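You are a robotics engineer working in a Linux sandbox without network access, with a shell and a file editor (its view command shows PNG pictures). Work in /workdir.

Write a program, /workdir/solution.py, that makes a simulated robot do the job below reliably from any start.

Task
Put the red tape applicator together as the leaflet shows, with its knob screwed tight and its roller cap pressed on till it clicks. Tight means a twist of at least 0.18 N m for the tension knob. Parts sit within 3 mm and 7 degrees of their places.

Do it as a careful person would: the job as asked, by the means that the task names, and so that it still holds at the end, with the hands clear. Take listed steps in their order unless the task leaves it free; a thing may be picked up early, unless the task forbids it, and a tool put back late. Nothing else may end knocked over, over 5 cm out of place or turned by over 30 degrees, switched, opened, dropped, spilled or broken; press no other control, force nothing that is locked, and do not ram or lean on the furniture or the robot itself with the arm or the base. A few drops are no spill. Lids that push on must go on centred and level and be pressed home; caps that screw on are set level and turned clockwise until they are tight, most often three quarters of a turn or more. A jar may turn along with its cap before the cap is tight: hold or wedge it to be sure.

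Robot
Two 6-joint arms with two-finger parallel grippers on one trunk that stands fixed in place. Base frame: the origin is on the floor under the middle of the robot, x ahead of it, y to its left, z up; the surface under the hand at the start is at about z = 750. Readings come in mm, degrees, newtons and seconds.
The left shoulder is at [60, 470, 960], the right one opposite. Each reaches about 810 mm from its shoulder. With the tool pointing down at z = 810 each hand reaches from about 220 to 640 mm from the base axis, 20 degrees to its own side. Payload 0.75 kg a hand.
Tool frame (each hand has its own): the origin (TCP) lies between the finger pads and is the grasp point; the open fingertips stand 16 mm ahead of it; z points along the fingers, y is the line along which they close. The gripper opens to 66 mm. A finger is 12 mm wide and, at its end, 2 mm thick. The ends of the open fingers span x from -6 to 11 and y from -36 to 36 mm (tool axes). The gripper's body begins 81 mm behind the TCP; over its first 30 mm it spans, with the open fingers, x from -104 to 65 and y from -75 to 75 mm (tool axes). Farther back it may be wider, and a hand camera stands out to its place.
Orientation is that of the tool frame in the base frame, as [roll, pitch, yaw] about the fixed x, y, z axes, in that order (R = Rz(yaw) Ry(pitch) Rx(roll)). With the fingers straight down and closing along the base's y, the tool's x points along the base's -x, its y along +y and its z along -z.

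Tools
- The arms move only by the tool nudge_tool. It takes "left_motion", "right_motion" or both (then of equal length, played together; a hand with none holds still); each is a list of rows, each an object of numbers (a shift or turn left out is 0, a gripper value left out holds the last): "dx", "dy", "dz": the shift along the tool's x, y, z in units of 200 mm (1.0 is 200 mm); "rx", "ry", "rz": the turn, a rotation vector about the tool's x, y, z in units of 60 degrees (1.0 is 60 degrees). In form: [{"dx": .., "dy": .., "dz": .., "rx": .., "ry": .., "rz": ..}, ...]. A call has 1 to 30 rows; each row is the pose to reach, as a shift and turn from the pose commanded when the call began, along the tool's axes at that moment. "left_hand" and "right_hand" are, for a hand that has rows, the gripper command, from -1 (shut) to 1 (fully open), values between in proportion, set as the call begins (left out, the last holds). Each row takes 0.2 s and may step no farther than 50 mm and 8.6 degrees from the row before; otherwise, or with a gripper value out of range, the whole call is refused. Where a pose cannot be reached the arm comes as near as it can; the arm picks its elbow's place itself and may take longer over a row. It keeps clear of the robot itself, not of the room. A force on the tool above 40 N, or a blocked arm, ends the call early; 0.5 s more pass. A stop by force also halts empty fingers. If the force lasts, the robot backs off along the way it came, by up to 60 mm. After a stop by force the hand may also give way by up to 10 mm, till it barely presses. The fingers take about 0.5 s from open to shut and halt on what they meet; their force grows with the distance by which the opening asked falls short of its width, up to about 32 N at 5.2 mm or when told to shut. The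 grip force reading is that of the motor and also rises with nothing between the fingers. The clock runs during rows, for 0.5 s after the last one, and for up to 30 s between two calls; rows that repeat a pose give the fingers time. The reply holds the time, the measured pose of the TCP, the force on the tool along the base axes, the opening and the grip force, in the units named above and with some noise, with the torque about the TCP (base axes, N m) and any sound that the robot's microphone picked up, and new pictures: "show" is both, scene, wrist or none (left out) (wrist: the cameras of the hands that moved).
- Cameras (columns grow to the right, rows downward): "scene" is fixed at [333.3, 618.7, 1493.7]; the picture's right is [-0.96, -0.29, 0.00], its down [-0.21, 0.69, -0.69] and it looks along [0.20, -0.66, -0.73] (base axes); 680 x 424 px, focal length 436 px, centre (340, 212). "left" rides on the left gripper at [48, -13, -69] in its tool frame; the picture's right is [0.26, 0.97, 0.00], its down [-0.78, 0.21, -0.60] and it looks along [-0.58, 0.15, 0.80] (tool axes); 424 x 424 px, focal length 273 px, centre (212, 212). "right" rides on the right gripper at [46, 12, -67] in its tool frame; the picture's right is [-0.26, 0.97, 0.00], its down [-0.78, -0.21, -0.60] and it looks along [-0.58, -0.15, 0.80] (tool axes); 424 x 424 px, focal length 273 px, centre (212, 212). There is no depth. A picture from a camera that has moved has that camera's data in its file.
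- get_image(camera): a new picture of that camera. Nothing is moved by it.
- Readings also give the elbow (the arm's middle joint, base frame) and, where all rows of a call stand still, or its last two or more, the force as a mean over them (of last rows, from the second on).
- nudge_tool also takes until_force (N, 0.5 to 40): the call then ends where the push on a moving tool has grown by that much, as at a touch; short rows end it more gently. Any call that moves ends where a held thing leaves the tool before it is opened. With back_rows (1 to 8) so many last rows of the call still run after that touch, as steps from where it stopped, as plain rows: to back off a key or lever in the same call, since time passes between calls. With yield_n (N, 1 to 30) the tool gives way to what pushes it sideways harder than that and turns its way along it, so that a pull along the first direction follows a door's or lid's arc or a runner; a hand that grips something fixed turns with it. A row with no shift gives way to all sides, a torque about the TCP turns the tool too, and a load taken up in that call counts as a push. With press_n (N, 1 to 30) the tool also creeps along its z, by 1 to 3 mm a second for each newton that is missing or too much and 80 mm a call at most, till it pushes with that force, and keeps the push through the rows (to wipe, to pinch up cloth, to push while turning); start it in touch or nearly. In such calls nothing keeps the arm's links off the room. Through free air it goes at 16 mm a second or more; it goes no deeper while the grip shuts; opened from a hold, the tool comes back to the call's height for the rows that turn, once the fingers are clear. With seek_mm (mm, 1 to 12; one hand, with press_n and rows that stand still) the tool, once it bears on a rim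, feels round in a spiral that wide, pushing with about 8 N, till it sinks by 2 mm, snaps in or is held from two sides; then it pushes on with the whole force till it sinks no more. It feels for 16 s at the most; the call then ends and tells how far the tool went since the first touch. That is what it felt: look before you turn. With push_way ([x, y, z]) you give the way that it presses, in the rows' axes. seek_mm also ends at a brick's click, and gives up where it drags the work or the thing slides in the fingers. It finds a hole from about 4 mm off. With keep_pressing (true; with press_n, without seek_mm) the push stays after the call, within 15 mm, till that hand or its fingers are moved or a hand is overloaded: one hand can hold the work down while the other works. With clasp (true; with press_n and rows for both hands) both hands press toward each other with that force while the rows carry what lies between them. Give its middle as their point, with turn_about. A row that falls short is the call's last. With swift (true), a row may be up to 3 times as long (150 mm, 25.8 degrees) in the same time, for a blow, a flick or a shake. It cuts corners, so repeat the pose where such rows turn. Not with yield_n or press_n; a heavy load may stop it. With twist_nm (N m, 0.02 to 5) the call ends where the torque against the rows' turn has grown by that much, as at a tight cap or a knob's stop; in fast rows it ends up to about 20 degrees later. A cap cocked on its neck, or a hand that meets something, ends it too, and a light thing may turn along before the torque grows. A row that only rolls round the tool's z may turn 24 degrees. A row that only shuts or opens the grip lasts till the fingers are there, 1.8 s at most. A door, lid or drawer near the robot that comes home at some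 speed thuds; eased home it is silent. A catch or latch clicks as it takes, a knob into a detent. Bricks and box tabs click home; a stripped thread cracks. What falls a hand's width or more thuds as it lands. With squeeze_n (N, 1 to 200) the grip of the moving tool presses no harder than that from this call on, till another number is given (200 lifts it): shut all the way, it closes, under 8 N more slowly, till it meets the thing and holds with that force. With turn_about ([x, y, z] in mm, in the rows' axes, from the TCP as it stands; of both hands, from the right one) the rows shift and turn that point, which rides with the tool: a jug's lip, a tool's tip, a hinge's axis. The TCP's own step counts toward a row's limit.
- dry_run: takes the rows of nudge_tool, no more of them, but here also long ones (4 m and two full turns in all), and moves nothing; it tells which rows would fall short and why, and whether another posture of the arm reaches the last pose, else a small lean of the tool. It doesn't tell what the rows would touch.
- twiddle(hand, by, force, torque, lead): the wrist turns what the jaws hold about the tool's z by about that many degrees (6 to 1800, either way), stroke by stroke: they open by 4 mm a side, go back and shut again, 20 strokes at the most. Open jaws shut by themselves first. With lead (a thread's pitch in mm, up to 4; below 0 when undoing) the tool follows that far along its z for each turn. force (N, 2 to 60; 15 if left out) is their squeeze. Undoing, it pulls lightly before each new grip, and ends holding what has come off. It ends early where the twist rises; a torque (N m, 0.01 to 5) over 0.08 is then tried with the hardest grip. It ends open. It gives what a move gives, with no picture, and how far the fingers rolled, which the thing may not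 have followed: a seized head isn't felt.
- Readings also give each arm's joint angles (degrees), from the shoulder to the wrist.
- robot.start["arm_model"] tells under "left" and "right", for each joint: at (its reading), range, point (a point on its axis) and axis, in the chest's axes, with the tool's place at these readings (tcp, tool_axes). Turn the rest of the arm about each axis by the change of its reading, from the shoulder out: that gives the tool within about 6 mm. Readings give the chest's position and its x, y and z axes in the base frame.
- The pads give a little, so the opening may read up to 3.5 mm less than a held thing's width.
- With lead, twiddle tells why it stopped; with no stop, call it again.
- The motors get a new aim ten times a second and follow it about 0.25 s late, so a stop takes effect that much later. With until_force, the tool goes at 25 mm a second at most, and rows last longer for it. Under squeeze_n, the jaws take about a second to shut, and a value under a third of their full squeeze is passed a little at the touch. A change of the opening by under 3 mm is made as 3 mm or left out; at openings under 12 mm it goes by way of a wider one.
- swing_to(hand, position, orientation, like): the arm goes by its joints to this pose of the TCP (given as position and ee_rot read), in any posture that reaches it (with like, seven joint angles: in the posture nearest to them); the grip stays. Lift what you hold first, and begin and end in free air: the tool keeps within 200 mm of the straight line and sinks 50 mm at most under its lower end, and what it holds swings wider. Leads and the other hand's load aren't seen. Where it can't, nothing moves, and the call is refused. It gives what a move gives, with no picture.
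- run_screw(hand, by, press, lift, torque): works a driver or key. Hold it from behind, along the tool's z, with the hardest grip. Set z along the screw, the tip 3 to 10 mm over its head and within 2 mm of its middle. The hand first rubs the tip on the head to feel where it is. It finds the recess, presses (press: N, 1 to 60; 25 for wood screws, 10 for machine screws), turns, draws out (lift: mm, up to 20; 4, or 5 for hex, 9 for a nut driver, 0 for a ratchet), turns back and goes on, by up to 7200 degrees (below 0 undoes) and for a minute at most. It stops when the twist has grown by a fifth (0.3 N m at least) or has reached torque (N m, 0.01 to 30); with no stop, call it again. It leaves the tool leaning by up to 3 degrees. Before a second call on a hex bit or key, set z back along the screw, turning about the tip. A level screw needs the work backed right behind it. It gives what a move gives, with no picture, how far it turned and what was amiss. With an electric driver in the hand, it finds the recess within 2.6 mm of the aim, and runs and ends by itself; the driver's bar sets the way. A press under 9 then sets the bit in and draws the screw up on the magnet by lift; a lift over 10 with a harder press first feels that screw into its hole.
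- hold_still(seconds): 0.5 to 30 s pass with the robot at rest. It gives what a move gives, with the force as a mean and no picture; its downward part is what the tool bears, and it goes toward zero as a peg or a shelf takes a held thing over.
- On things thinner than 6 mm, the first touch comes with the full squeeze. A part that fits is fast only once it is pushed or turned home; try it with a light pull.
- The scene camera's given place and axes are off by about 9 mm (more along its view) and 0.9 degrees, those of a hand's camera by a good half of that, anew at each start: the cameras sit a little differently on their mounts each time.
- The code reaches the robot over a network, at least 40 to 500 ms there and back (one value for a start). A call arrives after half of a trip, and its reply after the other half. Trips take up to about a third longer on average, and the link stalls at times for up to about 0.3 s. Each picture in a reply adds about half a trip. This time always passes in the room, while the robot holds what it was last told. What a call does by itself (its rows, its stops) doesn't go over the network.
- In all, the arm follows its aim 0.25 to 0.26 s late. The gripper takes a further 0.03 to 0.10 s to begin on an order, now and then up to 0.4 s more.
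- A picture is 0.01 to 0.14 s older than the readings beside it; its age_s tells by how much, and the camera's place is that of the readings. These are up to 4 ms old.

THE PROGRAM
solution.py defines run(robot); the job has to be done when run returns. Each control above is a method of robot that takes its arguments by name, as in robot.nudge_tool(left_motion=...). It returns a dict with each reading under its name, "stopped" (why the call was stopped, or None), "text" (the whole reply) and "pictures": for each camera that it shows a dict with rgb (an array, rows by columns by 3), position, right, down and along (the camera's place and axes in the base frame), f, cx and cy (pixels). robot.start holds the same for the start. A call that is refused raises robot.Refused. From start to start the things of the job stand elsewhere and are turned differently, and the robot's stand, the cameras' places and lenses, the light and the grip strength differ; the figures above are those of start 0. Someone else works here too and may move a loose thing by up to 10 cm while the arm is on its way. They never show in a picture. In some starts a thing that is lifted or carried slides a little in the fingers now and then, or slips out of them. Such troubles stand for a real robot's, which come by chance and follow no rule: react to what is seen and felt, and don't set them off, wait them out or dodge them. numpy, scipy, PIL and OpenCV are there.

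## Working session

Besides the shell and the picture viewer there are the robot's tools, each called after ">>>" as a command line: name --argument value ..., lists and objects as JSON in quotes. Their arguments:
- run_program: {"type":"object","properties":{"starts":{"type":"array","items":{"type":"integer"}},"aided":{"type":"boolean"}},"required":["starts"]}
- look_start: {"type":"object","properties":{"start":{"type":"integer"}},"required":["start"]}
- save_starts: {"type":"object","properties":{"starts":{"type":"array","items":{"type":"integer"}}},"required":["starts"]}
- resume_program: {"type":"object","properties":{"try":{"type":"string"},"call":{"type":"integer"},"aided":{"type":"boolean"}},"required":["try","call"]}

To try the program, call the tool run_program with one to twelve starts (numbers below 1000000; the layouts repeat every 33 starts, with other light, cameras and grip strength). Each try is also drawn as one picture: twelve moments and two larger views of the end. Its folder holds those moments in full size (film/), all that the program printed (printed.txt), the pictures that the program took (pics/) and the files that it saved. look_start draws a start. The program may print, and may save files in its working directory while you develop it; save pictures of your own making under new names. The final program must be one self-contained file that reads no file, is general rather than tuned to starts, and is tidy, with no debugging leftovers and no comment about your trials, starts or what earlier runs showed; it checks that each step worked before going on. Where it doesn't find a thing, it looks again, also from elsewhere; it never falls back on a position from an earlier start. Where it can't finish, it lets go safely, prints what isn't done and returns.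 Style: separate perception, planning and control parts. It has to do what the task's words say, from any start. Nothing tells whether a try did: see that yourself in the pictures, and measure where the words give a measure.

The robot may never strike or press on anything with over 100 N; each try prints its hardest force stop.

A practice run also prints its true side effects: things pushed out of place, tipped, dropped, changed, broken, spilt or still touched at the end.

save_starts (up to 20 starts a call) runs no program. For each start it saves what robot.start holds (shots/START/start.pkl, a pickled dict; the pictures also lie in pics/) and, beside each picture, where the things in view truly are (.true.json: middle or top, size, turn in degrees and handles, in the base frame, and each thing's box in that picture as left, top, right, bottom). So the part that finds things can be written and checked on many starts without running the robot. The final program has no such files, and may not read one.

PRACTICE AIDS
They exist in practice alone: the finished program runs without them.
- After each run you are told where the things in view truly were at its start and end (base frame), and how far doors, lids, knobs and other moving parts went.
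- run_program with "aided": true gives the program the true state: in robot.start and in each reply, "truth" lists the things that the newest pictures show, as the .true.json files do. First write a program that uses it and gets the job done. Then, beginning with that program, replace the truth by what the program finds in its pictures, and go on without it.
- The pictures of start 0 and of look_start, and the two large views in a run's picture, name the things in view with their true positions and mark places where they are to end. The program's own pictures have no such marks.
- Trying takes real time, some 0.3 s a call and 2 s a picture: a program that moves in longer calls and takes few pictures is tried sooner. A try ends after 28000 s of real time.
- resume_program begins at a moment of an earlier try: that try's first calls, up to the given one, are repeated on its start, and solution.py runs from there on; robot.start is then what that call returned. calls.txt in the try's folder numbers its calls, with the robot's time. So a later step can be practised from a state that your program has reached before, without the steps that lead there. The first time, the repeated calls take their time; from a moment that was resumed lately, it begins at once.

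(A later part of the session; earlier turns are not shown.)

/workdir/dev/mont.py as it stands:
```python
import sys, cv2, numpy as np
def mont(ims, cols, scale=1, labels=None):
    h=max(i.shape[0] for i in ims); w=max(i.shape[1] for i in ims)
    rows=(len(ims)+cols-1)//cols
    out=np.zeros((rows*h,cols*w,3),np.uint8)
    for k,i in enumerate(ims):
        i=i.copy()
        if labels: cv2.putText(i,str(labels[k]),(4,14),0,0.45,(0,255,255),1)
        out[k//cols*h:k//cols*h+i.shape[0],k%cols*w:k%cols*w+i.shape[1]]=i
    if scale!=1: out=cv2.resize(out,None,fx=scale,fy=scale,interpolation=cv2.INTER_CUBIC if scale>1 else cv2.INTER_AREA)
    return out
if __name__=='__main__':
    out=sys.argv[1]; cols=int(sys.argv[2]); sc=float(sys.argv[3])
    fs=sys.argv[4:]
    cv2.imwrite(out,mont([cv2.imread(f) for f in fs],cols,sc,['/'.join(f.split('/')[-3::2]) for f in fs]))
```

>>> run_program --starts '[3]' --aided true

```text
start 3: the program ran to its end; ended at 39 s after 19 calls; force stops 0; side effects: none; picture: runs/005_start3/film.png
truly, at the start (base frame, mm): applicator frame middle [396.0, 24.0, 799.0], turned -90.0 degrees; brake ring middle [250.0, 228.0, 762.0], turned -56.0 degrees; tape hub middle [400.0, 200.0, 784.0], turned -90.0 degrees; parcel tape middle [343.0, 361.0, 782.0], turned 19.0 degrees; pressure collar middle [284.0, 77.0, 762.0], turned -34.0 degrees; press roller middle [358.0, -255.0, 785.0], turned 80.0 degrees; tear bar middle [413.0, -205.0, 792.0], turned -90.0 degrees; palm grip middle [250.0, -196.0, 779.0], turned 77.0 degrees; tension knob middle [513.0, 19.0, 766.0], turned 113.0 degrees; roller cap middle [303.0, -148.0, 765.0], turned -117.0 degrees; slotted holder middle [415.0, -205.0, 768.0], turned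 -90.0 degrees; applicator board middle [355.0, 30.0, 754.0], turned -90.0 degrees; applicator leaflet middle [686.0, 164.0, 883.0], turned -100.0 degrees; flat cup carton first short base flap middle [714.0, -221.0, 786.0], turned to 0.1 degrees (shut 90.0, open 0.0); marker pen middle [505.0, 525.0, 759.0], turned 7.0 degrees; used tissue carton first short base flap middle [742.0, -207.0, 818.0], turned to -8.8 degrees (shut 90.0, open 0.0)
truly, at the end (base frame, mm): applicator frame middle [396.0, 24.0, 799.0], turned -90.0 degrees; brake ring middle [250.0, 228.0, 762.0], turned -56.0 degrees; tape hub middle [400.0, 200.0, 784.0], turned -90.0 degrees; parcel tape middle [343.0, 361.0, 782.0], turned 19.0 degrees; pressure collar middle [284.0, 77.0, 762.0], turned -34.0 degrees; press roller middle [358.0, -255.0, 785.0], turned 80.0 degrees; tear bar middle [413.0, -205.0, 792.0], turned -90.0 degrees; palm grip middle [250.0, -196.0, 779.0], turned 77.0 degrees; tension knob middle [513.0, 19.0, 766.0], turned 113.0 degrees; roller cap middle [303.0, -148.0, 765.0], turned -117.0 degrees; applicator board middle [355.0, 30.0, 754.0], turned -90.0 degrees; slotted holder middle [415.0, -205.0, 768.0], turned -90.0 degrees; applicator leaflet middle [686.0, 164.0, 883.0], turned -100.0 degrees; flat cup carton first short base flap middle [714.0, -221.0, 786.0], turned to 0.1 degrees (shut 90.0, open 0.0); flat tea carton first short base flap middle [718.0, -223.0, 774.0], turned to 0.1 degrees (shut 90.0, open 0.0); used tissue carton first short base flap middle [742.0, -207.0, 818.0], turned to -8.8 degrees (shut 90.0, open 0.0)
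truly, parts that move: flat cup carton first short base flap turns from 90 (shut) to 0 (open) degrees: 0.1 at the start, 0.1 to 0.1 on the way, 0.1 at the end; used tissue carton first short base flap turns from 90 (shut) to 0 (open) degrees: -8.8 at the start, -8.8 to -8.8 on the way, -8.8 at the end; flat sock carton first long base flap turns from 90 (shut) to 0 (open) degrees: 0 at the start, 0 to 0 on the way, 0 at the end; flat cup carton second long base flap turns from 90 (shut) to 0 (open) degrees: 0 at the start, 0 to 0 on the way, 0 at the end; flat biscuit carton first short base flap turns from 90 (shut) to 0 (open) degrees: 0.1 at the start, 0.1 to 0.1 on the way, 0.1 at the end; flat sock carton first short base flap turns from 90 (shut) to 0 (open) degrees: 0 at the start, 0 to 0 on the way, 0 at the end; flat tea carton first short base flap turns from 90 (shut) to 0 (open) degrees: 0.1 at the start, 0.1 to 0.1 on the way, 0.1 at the end
1 right t 2.6 err [ 0.   2.1 -0.4] [ 0.6  0.1 -0.1] None [6.9, 5.3, 0.9]
2 left t 4.1 err [-1.4 -3.6  6. ] [-0.4 -0.1 -0.5] None [-0.9, 0.2, 3.6]
3 left t 6.3 err [-2.5  6.5 -7.3] [0.1 0.9 0.9] None [-11.7, 5.4, -1.5]
4 left t 7.9 err [0.1 0.9 0.3] [ 0.2 -0.1 -0.5] None [-11.5, 8.4, -1.2]
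5 left t 9.5 err [ 2.4 -0.8 -0.6] [ 0.3  0.  -0.2] None [-13.0, 11.0, -1.8]
6 left t 11.1 err [ 0.4 -1.7  0.8] [ 0.  -0.2 -0. ] None [-13.5, 14.9, -1.7]
7 left t 13.2 err [ 0.7 -0.9 -7.7] [0.1 0.5 0.9] None [13.0, -7.7, -2.6]
8 left t 14.8 err [-3.1  1.5  8.2] [-0.4 -0.5 -0.6] None [-11.3, 9.5, -0.4]
9 left t 16.4 err [ 0.6  1.1 -1.6] [0.3 0.  0.1] None [-12.8, 12.4, 0.0]
10 left t 17.8 err [1.3 0.  2.4] [-0.2 -0.1  0.4] None [-15.4, 15.1, -1.4]
11 left t 20.0 err [ 0.6 -5.3 -9.2] [ 0.5 -0.  -1. ] None [12.0, -11.1, 0.5]
12 left t 22.0 err [0.6 2.8 9.9] [-0.2 -0.4  0.5] None [-11.4, 14.5, -2.0]
13 left t 24.1 err [ 3.5  1.7 -1.1] [-0.4 -0.4  0.8] None [2.9, -3.1, 2.0]
14 left t 26.3 err [-0.5  0.9 -1.2] [ 0.5  0.4 -0.1] None [-9.5, 11.0, -1.4]
15 left t 28.5 err [ -0.3   1.5 -10.8] [0.9 0.6 0. ] None [-0.1, 1.8, -3.9]
16 left t 30.7 err [-1.7 -0.6 -0.9] [ 0.   0.  -0.9] None [-2.2, 3.3, -4.3]
17 left t 34.1 err [-3.1 -3.1  0.9] [-0.2  0.1 -0.3] None [3.4, -4.6, -2.4]
18 left t 36.3 err [ 0.4  0.2 -0.4] [ 0.  -0.1  0.1] None [4.3, -6.3, -3.5]
19 left t 38.5 err [1.9 0.5 0.7] [-0.1  0.  -0.2] None [4.6, -7.7, -2.7]
```

```bash
cd /workdir; python3 - <<'E'
import sys; sys.path.insert(0,'dev')
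from mont import *
import glob
fs=sorted(glob.glob('runs/005_start3/pics/*left.png'))[1:]
def g(i): return (255*(np.clip(i/255.*1.8,0,1))**0.8).astype(np.uint8)
ims=[g(cv2.imread(f)) for f in fs]
cv2.imwrite('v/a.png',mont([cv2.rotate(i,cv2.ROTATE_180) for i in ims[:4]],2,2))
cv2.imwrite('v/b.png',mont([cv2.rotate(i,cv2.ROTATE_180) for i in ims[4:8]],2,2))
cv2.imwrite('v/c.png',mont([cv2.imread(f) for f in fs[8:]],4,1.15))
E
```

```text
(no output)
```

View /workdir/v/a.png

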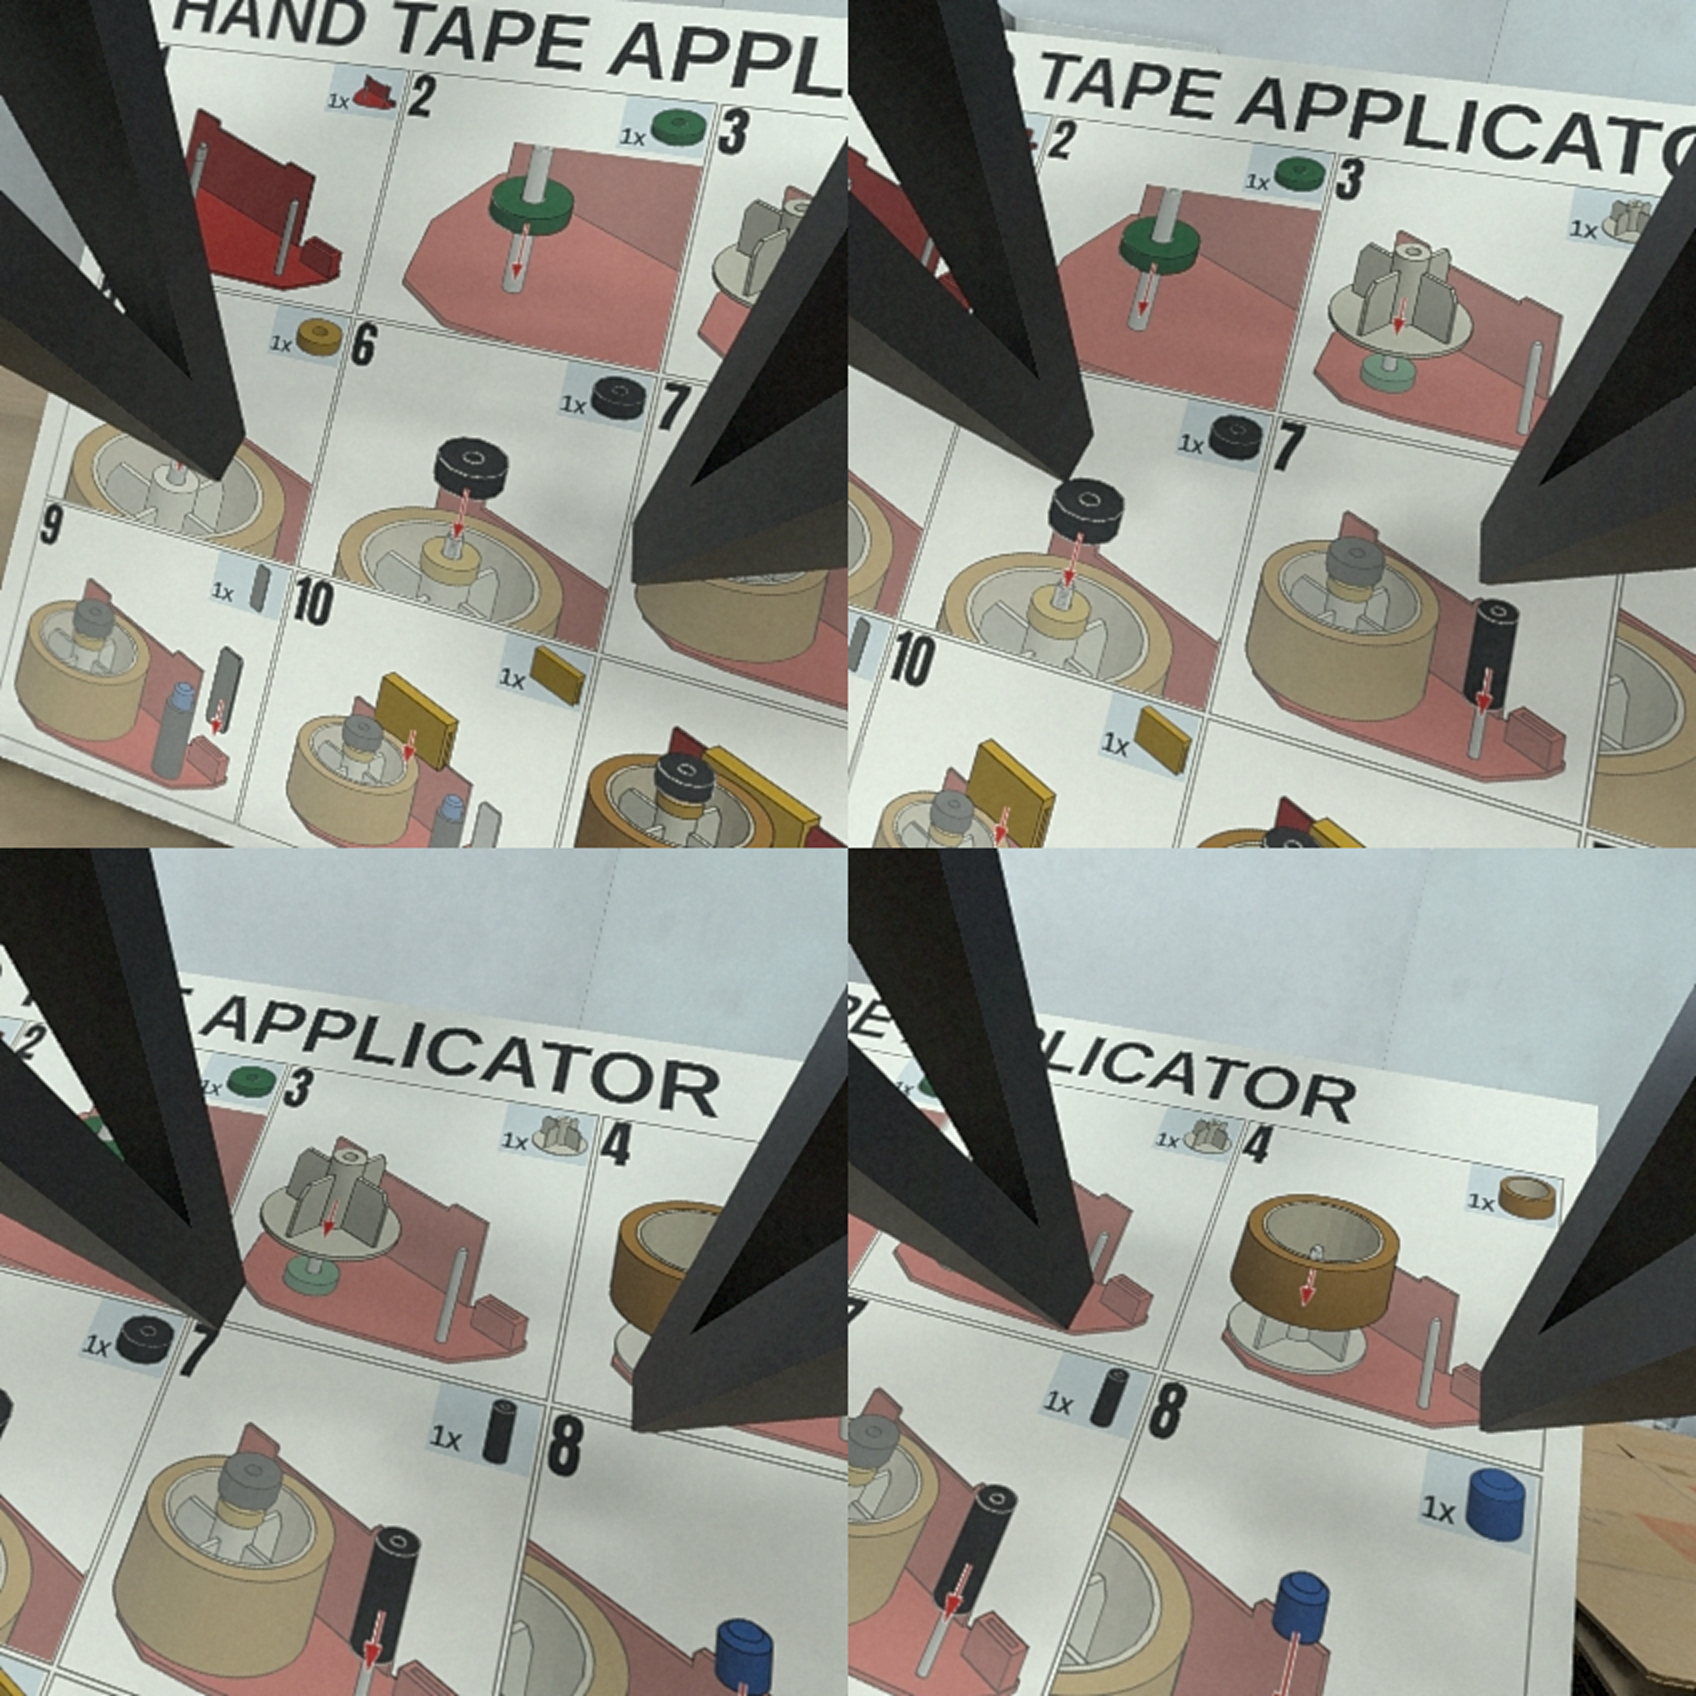

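View /workdir/v/b.png

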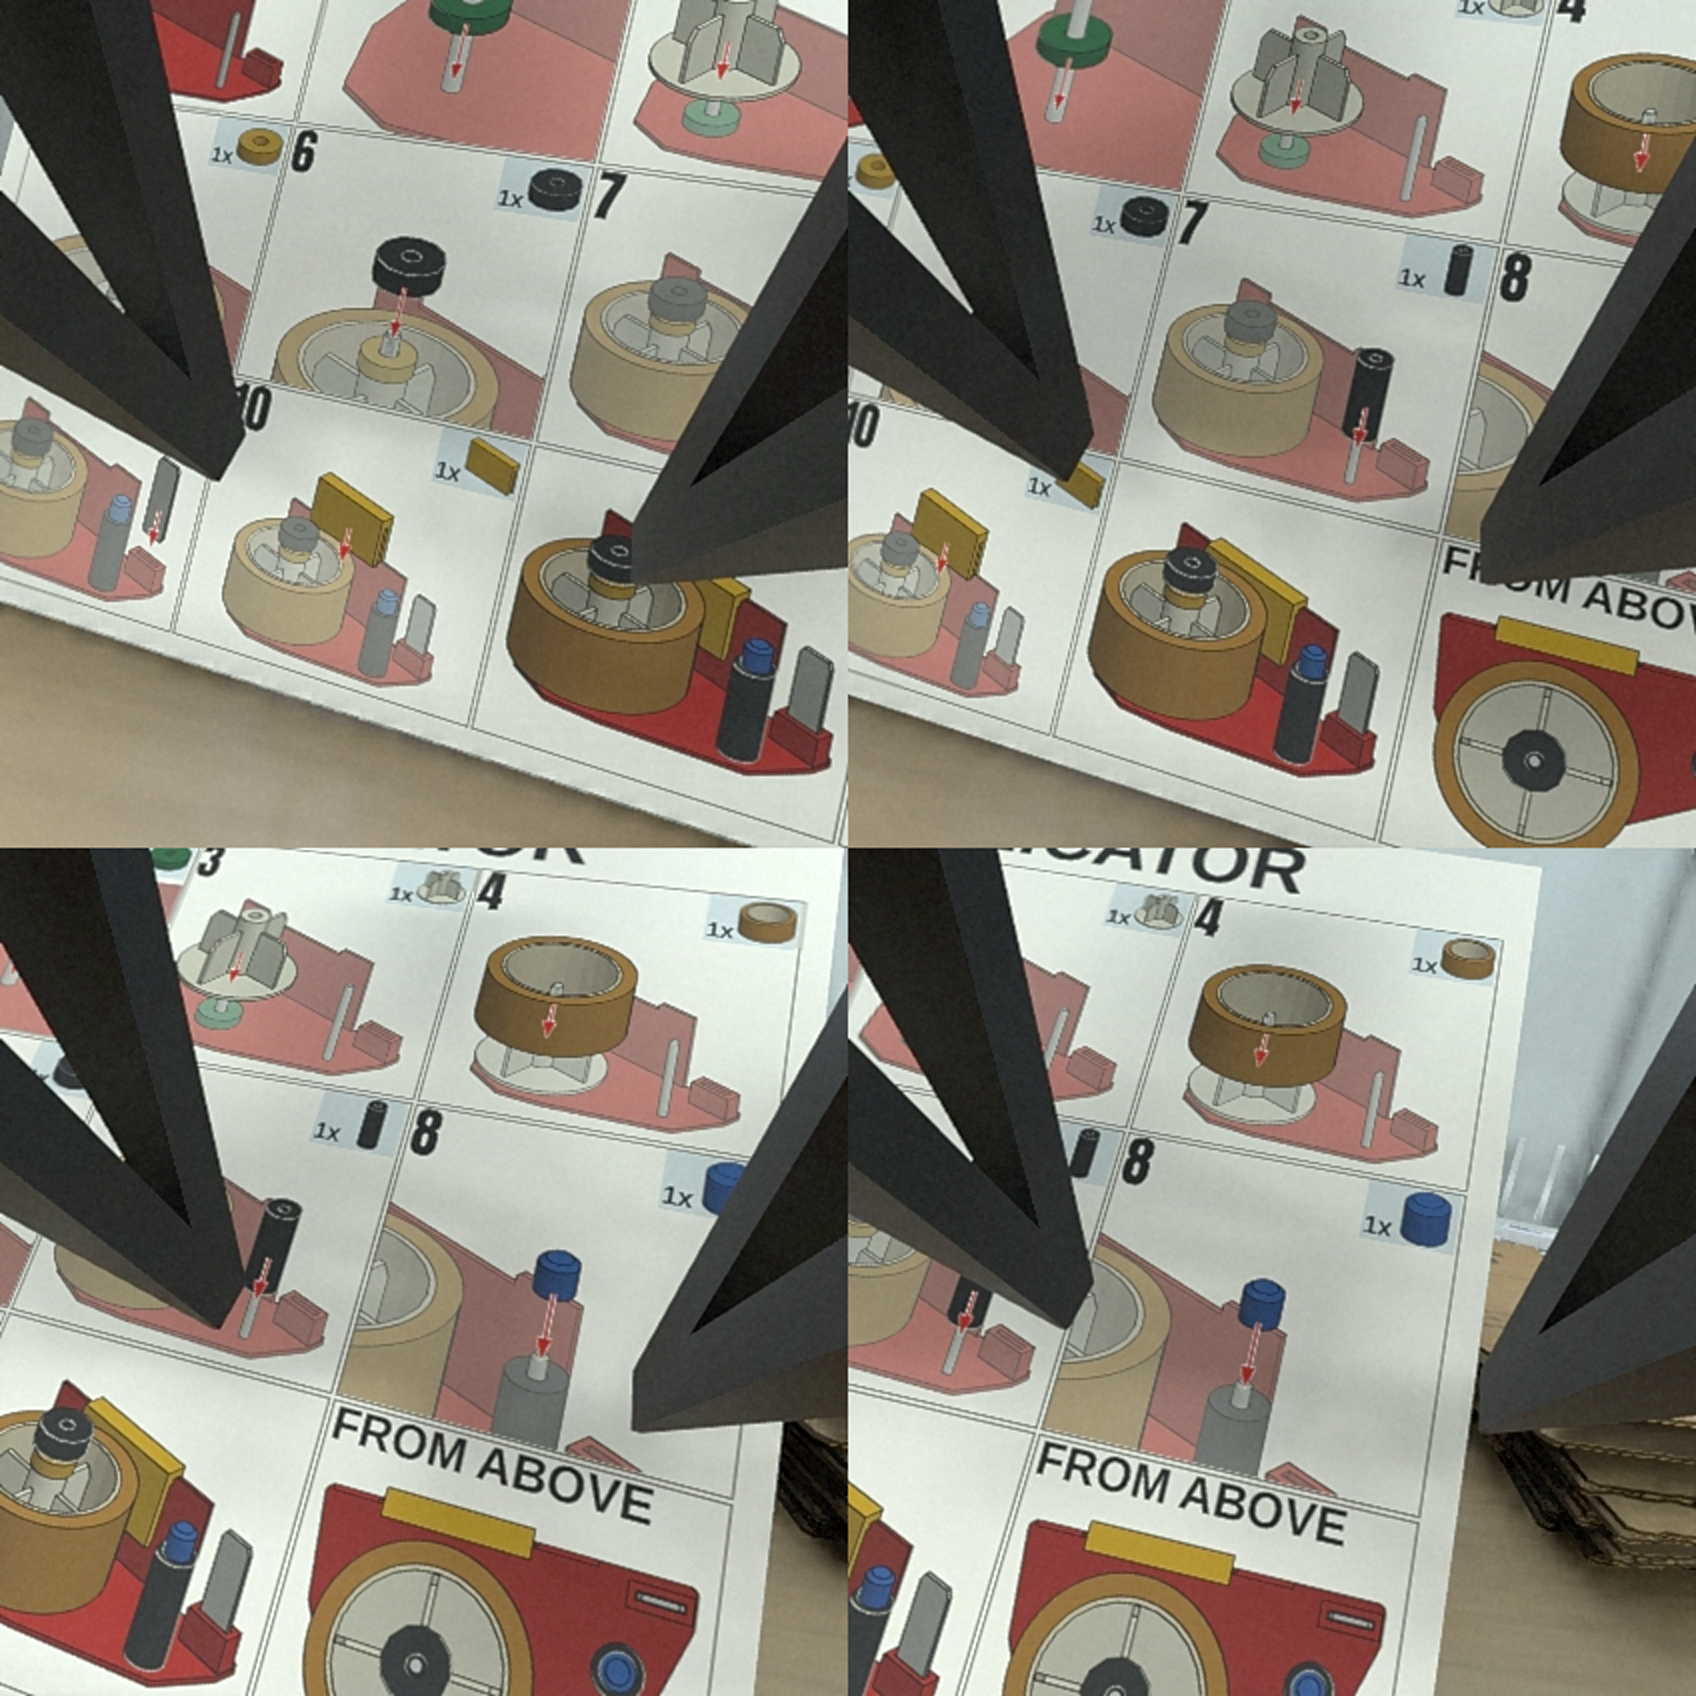

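View /workdir/v/c.png

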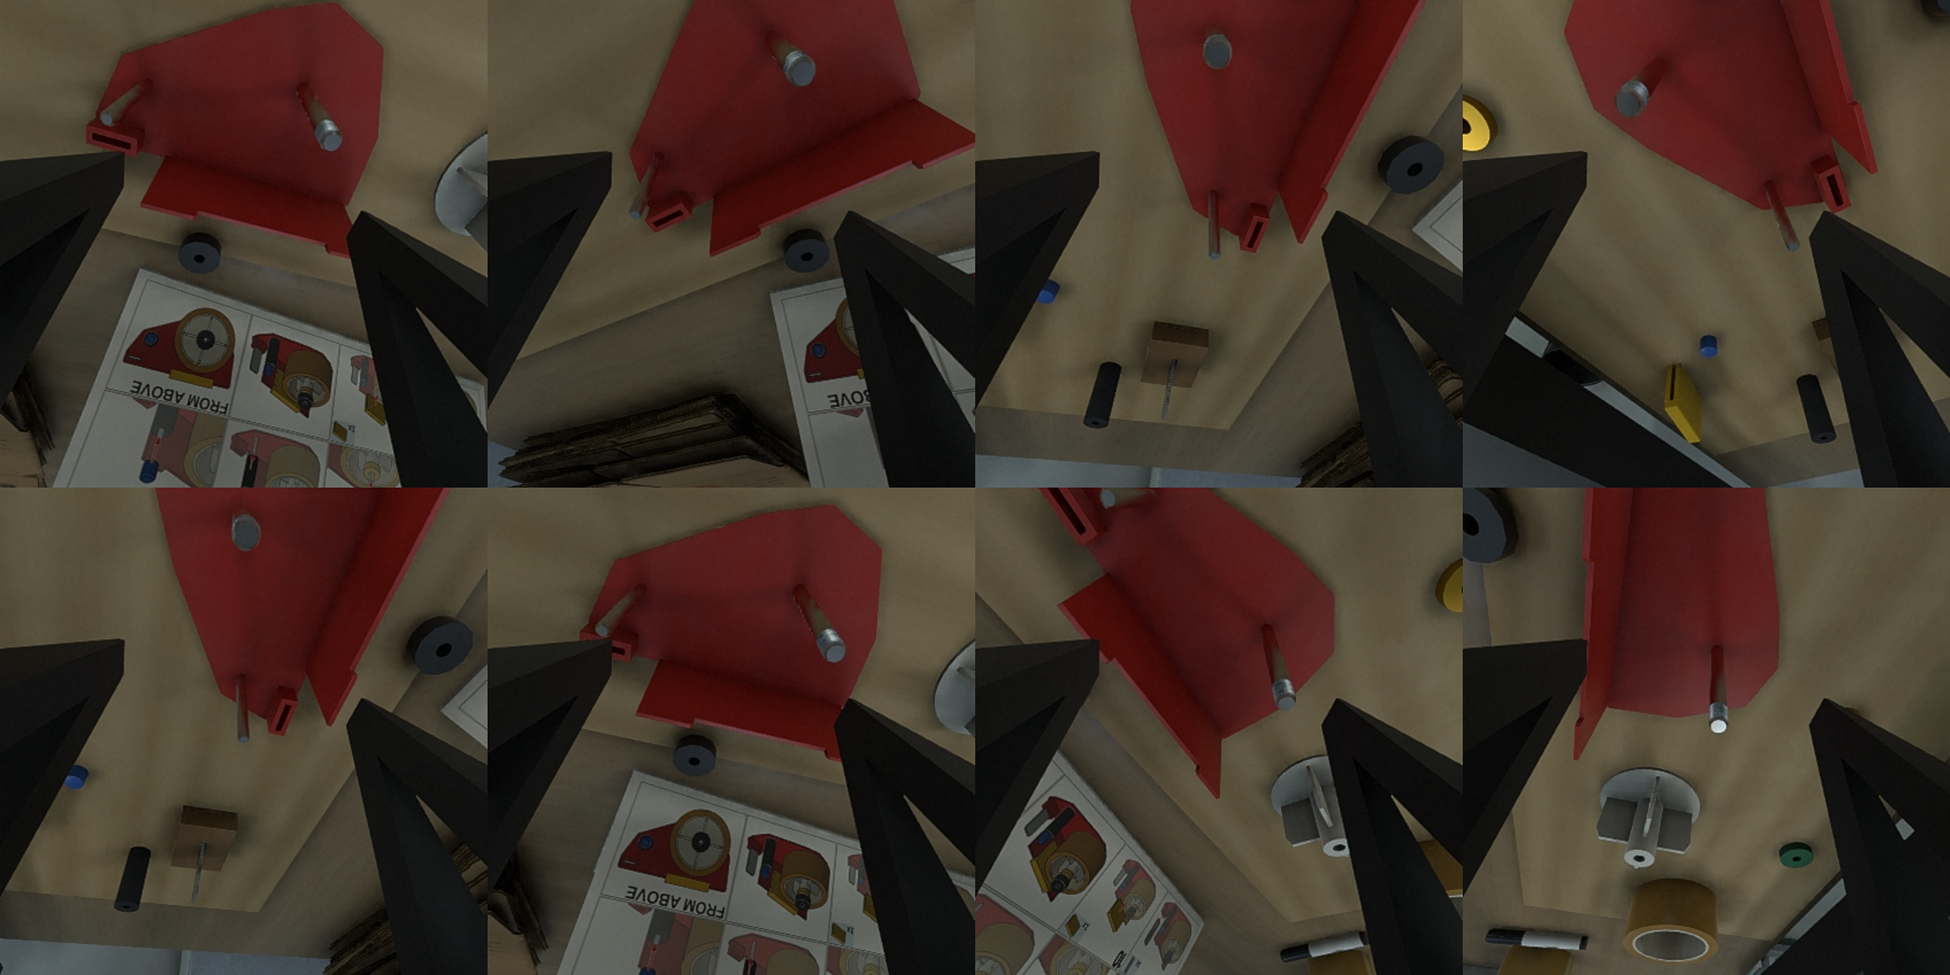

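```bash
cd /workdir; cat > dev/zoom.py <<'E'
import sys, cv2, numpy as np
def zoom(im,x0,y0,x1,y1,s,gain=1.0,grid=20):
    c=im[y0:y1,x0:x1]
    c=(255*np.clip(c/255.*gain,0,1)**0.8).astype(np.uint8)
    c=cv2.resize(c,None,fx=s,fy=s,interpolation=cv2.INTER_CUBIC)
    if grid:
      for x in range((x0+grid-1)//grid*grid,x1,grid):
        X=int((x-x0)*s); cv2.putText(c,str(x),(X+1,10),0,0.35,(0,255,255),1)
        for y in range((y0+grid-1)//grid*grid,y1,grid):
            Y=int((y-y0)*s); cv2.circle(c,(X,Y),1,(0,255,255),-1)
      for y in range((y0+grid-1)//grid*grid,y1,grid):
        cv2.putText(c,str(y),(0,int((y-y0)*s)+4),0,0.35,(0,255,255),1)
    return c
if __name__=='__main__':
    a=sys.argv
    cv2.imwrite(a[1],zoom(cv2.imread(a[2]),*map(int,a[3:8]),float(a[8]) if len(a)>8 else 1.5))
E
ls runs/005_start3/pics/*left.png; python3 - <<'E'
import sys; sys.path.insert(0,'dev')
from mont import *; from zoom import zoom
import glob
fs=sorted(glob.glob('runs/005_start3/pics/*left.png'))[9:]
cv2.imwrite('v/a.png',mont([zoom(cv2.imread(fs[0]),60,0,360,240,4,1.8),zoom(cv2.imread(fs[3]),80,0,380,240,4,1.8)],1))
E
```

```text
runs/005_start3/pics/000_left.png
runs/005_start3/pics/003_left.png
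runs/005_start3/pics/005_left.png
runs/005_start3/pics/006_left.png
runs/005_start3/pics/007_left.png
runs/005_start3/pics/008_left.png
runs/005_start3/pics/010_left.png
runs/005_start3/pics/011_left.png
runs/005_start3/pics/012_left.png
runs/005_start3/pics/015_left.png
runs/005_start3/pics/016_left.png
runs/005_start3/pics/017_left.png
runs/005_start3/pics/019_left.png
runs/005_start3/pics/020_left.png
runs/005_start3/pics/021_left.png
runs/005_start3/pics/023_left.png
runs/005_start3/pics/024_left.png
```

View /workdir/v/a.png

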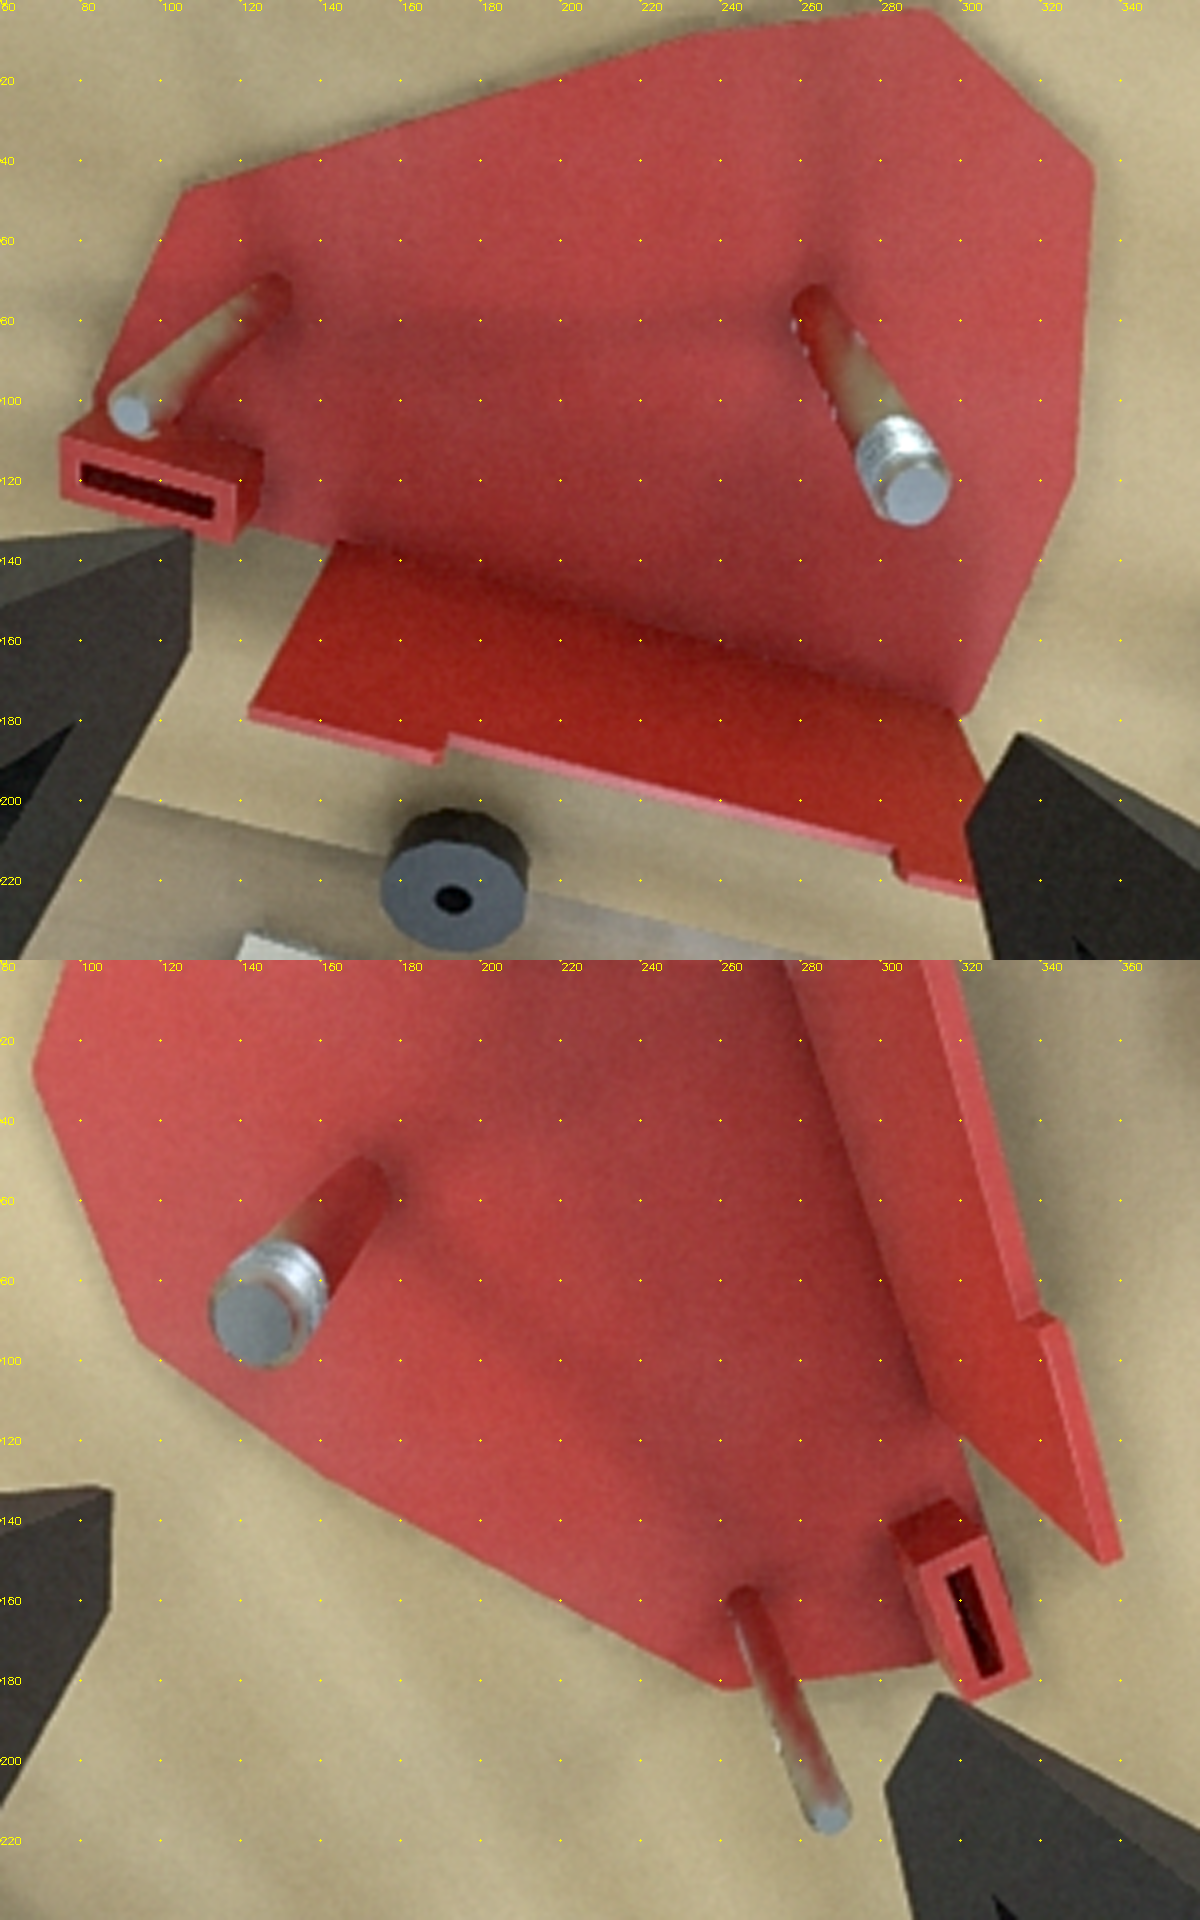

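```bash
cd /workdir; cat > dev/ba0.py <<'E'
import numpy as np, json
from scipy.spatial.transform import Rotation as Rot
from scipy.optimize import least_squares
def cam(f):
    j=json.load(open(f)); return np.array(j['position']),np.array([j['right'],j['down'],j['along']]).T,j['f']
A=dict(P0=(186,188),P1=(700,33),P2=(930,6),P3=(1095,168),P4=(1073,482),P5=(969,713),ST=(917,495),SB=(815,305),PT=(130,413),PB=(272,292),
 K0=(62,436),K1=(236,487),K2=(233,543),K3=(61,496),L0=(80,463),L1=(214,500),L2=(214,520),L3=(80,483),WB=(337,540),WT=(252,705),WO=(249,718),N0=(438,752),N1=(450,735),N2=(892,847),N3=(905,872),WE=(953,708))
Bb=dict(P0=(723,1690),P1=(330,1478),P2=(138,1338),P3=(33,1075),ST=(255,1322),SB=(363,1185),PT=(828,1818),PB=(745,1600),K0=(968,1703),K1=(916,1565),K2=(985,1537),K3=(1031,1672),L0=(982,1680),L1=(946,1575),L2=(970,1565),L3=(1003,1671),WB=(930,1403),WT=(1103,1564),WO=(1124,1556),N0=(1040,1325),N1=(1020,1320))
A={k:(v[0]/4+60,v[1]/4) for k,v in A.items()}; Bb={k:(v[0]/4+80,(v[1]-960)/4) for k,v in Bb.items()}
names='p0x p0y p1x p1y p2x p2y p3x p3y p4x p4y p5x p5y t sx sy px py pz kx0 kx1 ky0 ky1 kz lx0 lx1 ly0 ly1 wx1 wy wo wz n1 n0 nz wx0'.split()
def pts(v):
    g=dict(zip(names,v)); globals().update(g)
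    return dict(P0=(p0x,p0y,t),P1=(p1x,p1y,t),P2=(p2x,p2y,t),P3=(p3x,p3y,t),P4=(p4x,p4y,t),P5=(p5x,p5y,t),ST=(sx,sy,83),SB=(sx,sy,t),PT=(px,py,pz),PB=(px,py,t),
     K0=(kx1,ky0,kz),K1=(kx0,ky0,kz),K2=(kx0,ky1,kz),K3=(kx1,ky1,kz),L0=(lx1,ly0,kz),L1=(lx0,ly0,kz),L2=(lx0,ly1,kz),L3=(lx1,ly1,kz),WB=(wx1,wy,t),WT=(wx1,wy,wz),WO=(wx1,wo,wz),N0=(n1,wy,wz),N1=(n1,wy,nz),N2=(n0,wy,nz),N3=(n0,wy,wz),WE=(wx0,wy,t))
cs=[cam('runs/005_start3/pics/015_left.json'),cam('runs/005_start3/pics/019_left.json')]
F=Rot.from_euler('z',-90,degrees=True).as_matrix(); O=np.array([396,24,758.])
v0=np.array([70,-10,0,-45,-40,-50,-80,-30,-85,10,-80,50,4,-40,0,60,10,70,55,85,35,45,24,58,80,38,42,40,48,51,60,20,-55,55,-78.])
def res(x):
    P=pts(x[12:]); r=[]
    for i,(obs,(p,R,f)) in enumerate(zip((A,Bb),cs)):
        R=Rot.from_rotvec(x[6*i:6*i+3]).as_matrix()@R; p=p+x[6*i+3:6*i+6]
        for k,uv in obs.items():
            c=R.T@(F@np.array(P[k])+O-p); r+=list(c[:2]/c[2]*f+212-uv)
    r+=list(x[:12]*.001)+[t-4,kx1-85,wo-51,p2y+51,min(p3x,p4x)+85]
    return np.array(r)
s=least_squares(res,np.r_[np.zeros(12),v0]); print(np.sqrt(np.mean(s.fun**2)),s.fun[-5:]); print({k:round(float(v),1) for k,v in zip(names,s.x[12:])})
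for i in (0,1): print(np.degrees(s.x[6*i:6*i+3]).round(2),s.x[6*i+3:6*i+6].round(1))
E
python3 dev/ba0.py
```

```text
0.5406941618908107 [-1.02118117 -1.1610223   1.08441333 -1.0844074   1.16101803]
{'p0x': 71.9, 'p0y': 0.3, 'p1x': 2.7, 'p1y': -40.0, 'p2x': -28.2, 'p2y': -52.1, 'p3x': -60.6, 'p3y': -41.8, 'p4x': -83.8, 'p4y': 1.7, 'p5x': -88.5, 'p5y': 50.2, 't': 3.0, 'sx': -28.3, 'sy': -11.6, 'px': 57.4, 'py': 10.8, 'pz': 66.7, 'kx0': 55.9, 'kx1': 83.8, 'ky0': 36.9, 'ky1': 47.4, 'kz': 21.4, 'lx0': 59.4, 'lx1': 80.8, 'ly0': 40.4, 'ly1': 43.9, 'wx1': 41.5, 'wy': 50.0, 'wo': 52.1, 'wz': 63.1, 'n1': 13.0, 'n0': -60.9, 'nz': 57.5, 'wx0': -84.8}
[-0.22 -2.06  1.09] [-1.9 -3.3 -4.2]
[-1.11 -1.56  0.67] [-5.2 -4.2 -2.6]
```

```bash
cd /workdir; cat > dev/kin.py <<'E'
import numpy as np
from scipy.spatial.transform import Rotation as Rot
J=[0,1,3,4,5,6]
def rot(v):
    v=np.asarray(v,float); a=np.linalg.norm(v)
    if a<1e-12: return np.eye(3)
    x,y,z=v/a; K=np.array([[0,-z,y],[z,0,-x],[-y,x,0]])
    return np.eye(3)+np.sin(a)*K+(1-np.cos(a))*K@K
def logr(R): return Rot.from_matrix(R).as_rotvec()
def T_(R=None,p=None):
    T=np.eye(4)
    if R is not None: T[:3,:3]=R
    if p is not None: T[:3,3]=p
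    return T
def inv(T): return T_(T[:3,:3].T,-T[:3,:3].T@T[:3,3])
def tool(r,h): return T_(Rot.from_euler('xyz',r[h+'_ee_rot'],degrees=True).as_matrix(),r[h+'_position'])
def camT(p):
    R=np.array([p['right'],p['down'],p['along']]).T; u,_,v=np.linalg.svd(R)
    return T_(u@v,p['position'])
class Kin:
    def __init__(s,start,h):
        m=start['arm_model'][h]; c=np.array(start['chest position'])
        s.q0=np.radians(m['at'])[J]; s.pt=np.array(m['point'])[J]+c; s.ax=np.array(m['axis'])[J]; s.ax/=np.linalg.norm(s.ax,axis=1)[:,None]
        s.lim=np.radians(m['range'])[J]; u,_,v=np.linalg.svd(np.array(m['tool_axes']).T); s.T0=T_(u@v,np.array(m['tcp'])+c)
    def fk(s,q,jac=False):
        R=np.eye(3); t=np.zeros(3); A=[];P=[]
        for a,p,d in zip(s.ax,s.pt,q-s.q0):
            A.append(R@a); P.append(R@p+t); r=rot(a*d); t=t+R@(p-r@p); R=R@r
        T=T_(R,t)@s.T0
        if not jac: return T
        A=np.array(A);P=np.array(P)
        return T,np.vstack([np.cross(A,T[:3,3]-P).T,A.T])
    def ik(s,G,q):
        q=np.array(q,float); W=np.array([1,1,1,200,200,200.])
        for _ in range(40):
            T,Jm=s.fk(q,True); e=np.r_[G[:3,3]-T[:3,3],logr(G[:3,:3]@T[:3,:3].T)]*W
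            if np.linalg.norm(e)<.005: break
            Jm=Jm*W[:,None]; d=np.linalg.solve(Jm.T@Jm+4*np.eye(6),Jm.T@e); q=np.clip(q+d/max(1,abs(d).max()/.3),s.lim[:,0],s.lim[:,1])
        return q,np.linalg.norm(e)
E
python3 - <<'E'
import sys; sys.path.insert(0,'/workdir/dev')
from kin import *; import pickle
np.set_printoptions(precision=2,suppress=True,linewidth=160)
L=pickle.load(open('/workdir/runs/005_start3/log.pkl','rb'))
k=Kin(L[0],'left'); print(L[0]['arm_model']['left'])
for r in L:
    q=np.radians(r['left_joint angles'])[J]; T=k.fk(q); M=tool(r,'left')
    s=''
    if 'left' in r.get('pictures',{}): C=inv(M)@camT(r['pictures']['left']); s=str(C[:3,3])+str(np.degrees(logr(C[:3,:3])))
    print(np.degrees(q),T[:3,3]-M[:3,3],np.degrees(logr(T[:3,:3]@M[:3,:3].T)),r['chest position'],s)
print(L[-1].keys())
E
```

```text
{'at': [41.82, 12.59, 0.0, 83.2, 0.01, 85.5, 41.58], 'range': [[-175.0, 175.0], [-104.0, 70.0], [0.0, 0.0], [2.0, 178.0], [-175.0, 175.0], [-105.0, 126.0], [-175.0, 175.0]], 'point': [[60.0, 470.0, -48.0], [60.0, 470.0, 0.0], [60.0, 470.0, 0.0], [152.1, 387.6, 279.8], [300.3, 255.0, 259.6], [374.5, 188.6, 249.5], [372.7, 190.2, 144.8]], 'axis': [[0.0, 0.0, -1.0], [0.6668, 0.7452, 0.0], [0.0, 0.0, 0.0], [0.6668, 0.7452, 0.0], [-0.7414, 0.6634, 0.1009], [0.6668, 0.7453, -0.0001], [0.0169, -0.015, 0.9997]], 'slides': [False, False, False, False, False, False, False], 'tcp': [371.2, 191.6, 49.8], 'tool_axes': [[-0.9999, 0.0033, 0.0162], [0.0035, 0.9999, 0.0149], [-0.0161, 0.015, -0.9998]]}
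[41.8 12.6 83.2  0.  85.5 41.6] [ 0.23  0.13 -0.17] [-0.03  0.03  0.05] [0.0, -0.0, 959.9] [ 47.45 -11.97 -69.76][-31.11 -24.03  72.41]
[41.8 12.6 83.2  0.  85.4 41.6] [ 0.29  0.1  -0.08] [ 0.   -0.05  0.05] [0.0, -0.0, 959.9] 
[38.9 15.5 84.9 -9.7 67.7 41.2] [ 0.16 -0.    0.04] [-0.06 -0.03  0.04] [0.0, -0.0, 959.9] 
[26.3 31.3 72.2 -8.5 53.7 20.7] [-0.27 -0.51  0.11] [-0.03  0.02 -0.12] [0.0, -0.0, 959.9] [ 47.82 -12.07 -69.92][-31.09 -24.02  72.44]
[ 32.5  37.   62.8 -13.9  52.9  27.7] [ 0.18  0.32 -0.65] [ 0.07 -0.    0.09] [0.0, -0.0, 959.9] [ 47.92 -12.13 -69.78][-31.19 -23.95  72.41]
[ 38.5  42.6  54.6 -24.   49.2  38.5] [-0.1   0.11 -0.01] [0.03 0.03 0.09] [0.0, -0.0, 959.9] [ 47.58 -12.12 -69.72][-31.21 -23.94  72.42]
[ 44.7  48.9  45.  -31.4  51.1  47. ] [0.44 0.51 0.09] [0.03 0.02 0.14] [0.0, -0.0, 959.9] [ 47.49 -12.31 -69.7 ][-31.21 -23.94  72.41]
[ 30.6  32.7  81.1 -12.5  44.   28.7] [-0.33 -0.09 -0.14] [-0.01  0.08 -0.07] [0.0, -0.0, 959.9] [ 48.05 -12.25 -69.81][-31.06 -23.99  72.44]
[ 37.6  39.7  65.6 -14.   52.4  33.4] [-0.04  0.39  0.01] [0.01 0.05 0.03] [0.0, -0.0, 959.9] [ 47.71 -12.22 -69.92][-31.13 -23.99  72.46]
[ 44.5  48.4  53.7 -25.   51.   45.7] [-0.48 -0.34 -0.69] [-0.    0.   -0.01] [0.0, -0.0, 959.9] [ 47.78 -12.36 -69.63][-31.22 -23.99  72.41]
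[ 45.7  52.7  42.8 -21.   55.3  38.7] [ 0.11  0.26 -0.38] [-0.03  0.01  0.06] [0.0, -0.0, 959.9] [ 47.77 -12.07 -69.83][-31.16 -24.02  72.38]
[39.9 32.7 64.9 -0.4 82.8 39. ] [ 0.21  0.41 -0.1 ] [0.07 0.02 0.09] [0.0, -0.0, 959.9] 
[52.4 47.  49.1 -0.1 83.5 52.9] [ 0.27 -0.03 -0.66] [-0.05  0.03  0.03] [0.0, -0.0, 959.9] [ 47.92 -12.22 -69.69][-31.09 -23.99  72.46]
[52.6 48.7 48.   0.  82.9  8.3] [-0.38 -0.33 -0.56] [ 0.01  0.08 -0.06] [0.0, -0.0, 959.9] [ 48.15 -12.68 -69.72][-31.15 -23.97  72.43]
[ 53.3  49.1  47.3   0.   84.4 -36.9] [-0.22  0.17 -0.74] [ 0.1   0.08 -0.06] [0.0, -0.0, 959.9] [ 48.19 -12.87 -69.89][-31.13 -23.99  72.49]
[ 53.5  48.7  49.8  -0.1  82.6 -81.5] [-0.39 -0.   -0.17] [ 0.   -0.03  0.03] [0.0, -0.0, 959.9] [ 48.33 -13.22 -69.79][-31.19 -23.93  72.41]
[ 53.5  48.4  48.4   0.   83.2 -37.4] [-0.19 -0.05  0.09] [-0.04  0.    0.04] [0.0, -0.0, 959.9] [ 48.4  -12.96 -70.  ][-31.18 -24.02  72.36]
[53.  48.3 48.2  0.2 83.4 52.6] [-0.13 -0.16  0.32] [ 0.01 -0.05 -0.03] [0.0, -0.0, 959.9] [ 47.86 -12.19 -69.77][-31.17 -24.02  72.48]
[52.5 47.2 50.7 -0.1 82.1 97.5] [-0.03  0.13 -0.62] [ 0.1   0.03 -0.07] [0.0, -0.0, 959.9] [ 47.7  -12.48 -69.76][-31.17 -23.99  72.46]
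[ 52.5  46.3  52.1   0.1  81.5 142.3] [-0.2  -0.01 -0.24] [0.01 0.02 0.06] [0.0, -0.0, 959.9] [ 47.28 -12.76 -69.62][-31.16 -23.99  72.38]
dict_keys(['stopped', 'text', 't', 'left_position', 'left_ee_rot', 'left_wrist_force', 'left_mean force', 'left_torque', 'left_gripper_width', 'left_grasp_force', 'left_joint angles', 'left_elbow', 'right_position', 'right_ee_rot', 'right_wrist_force', 'right_mean force', 'right_torque', 'right_gripper_width', 'right_grasp_force', 'right_joint angles', 'right_elbow', "left joints allow a turn about the tool's z of", 'chest position', 'chest axes', 'truth', 'pictures'])
```

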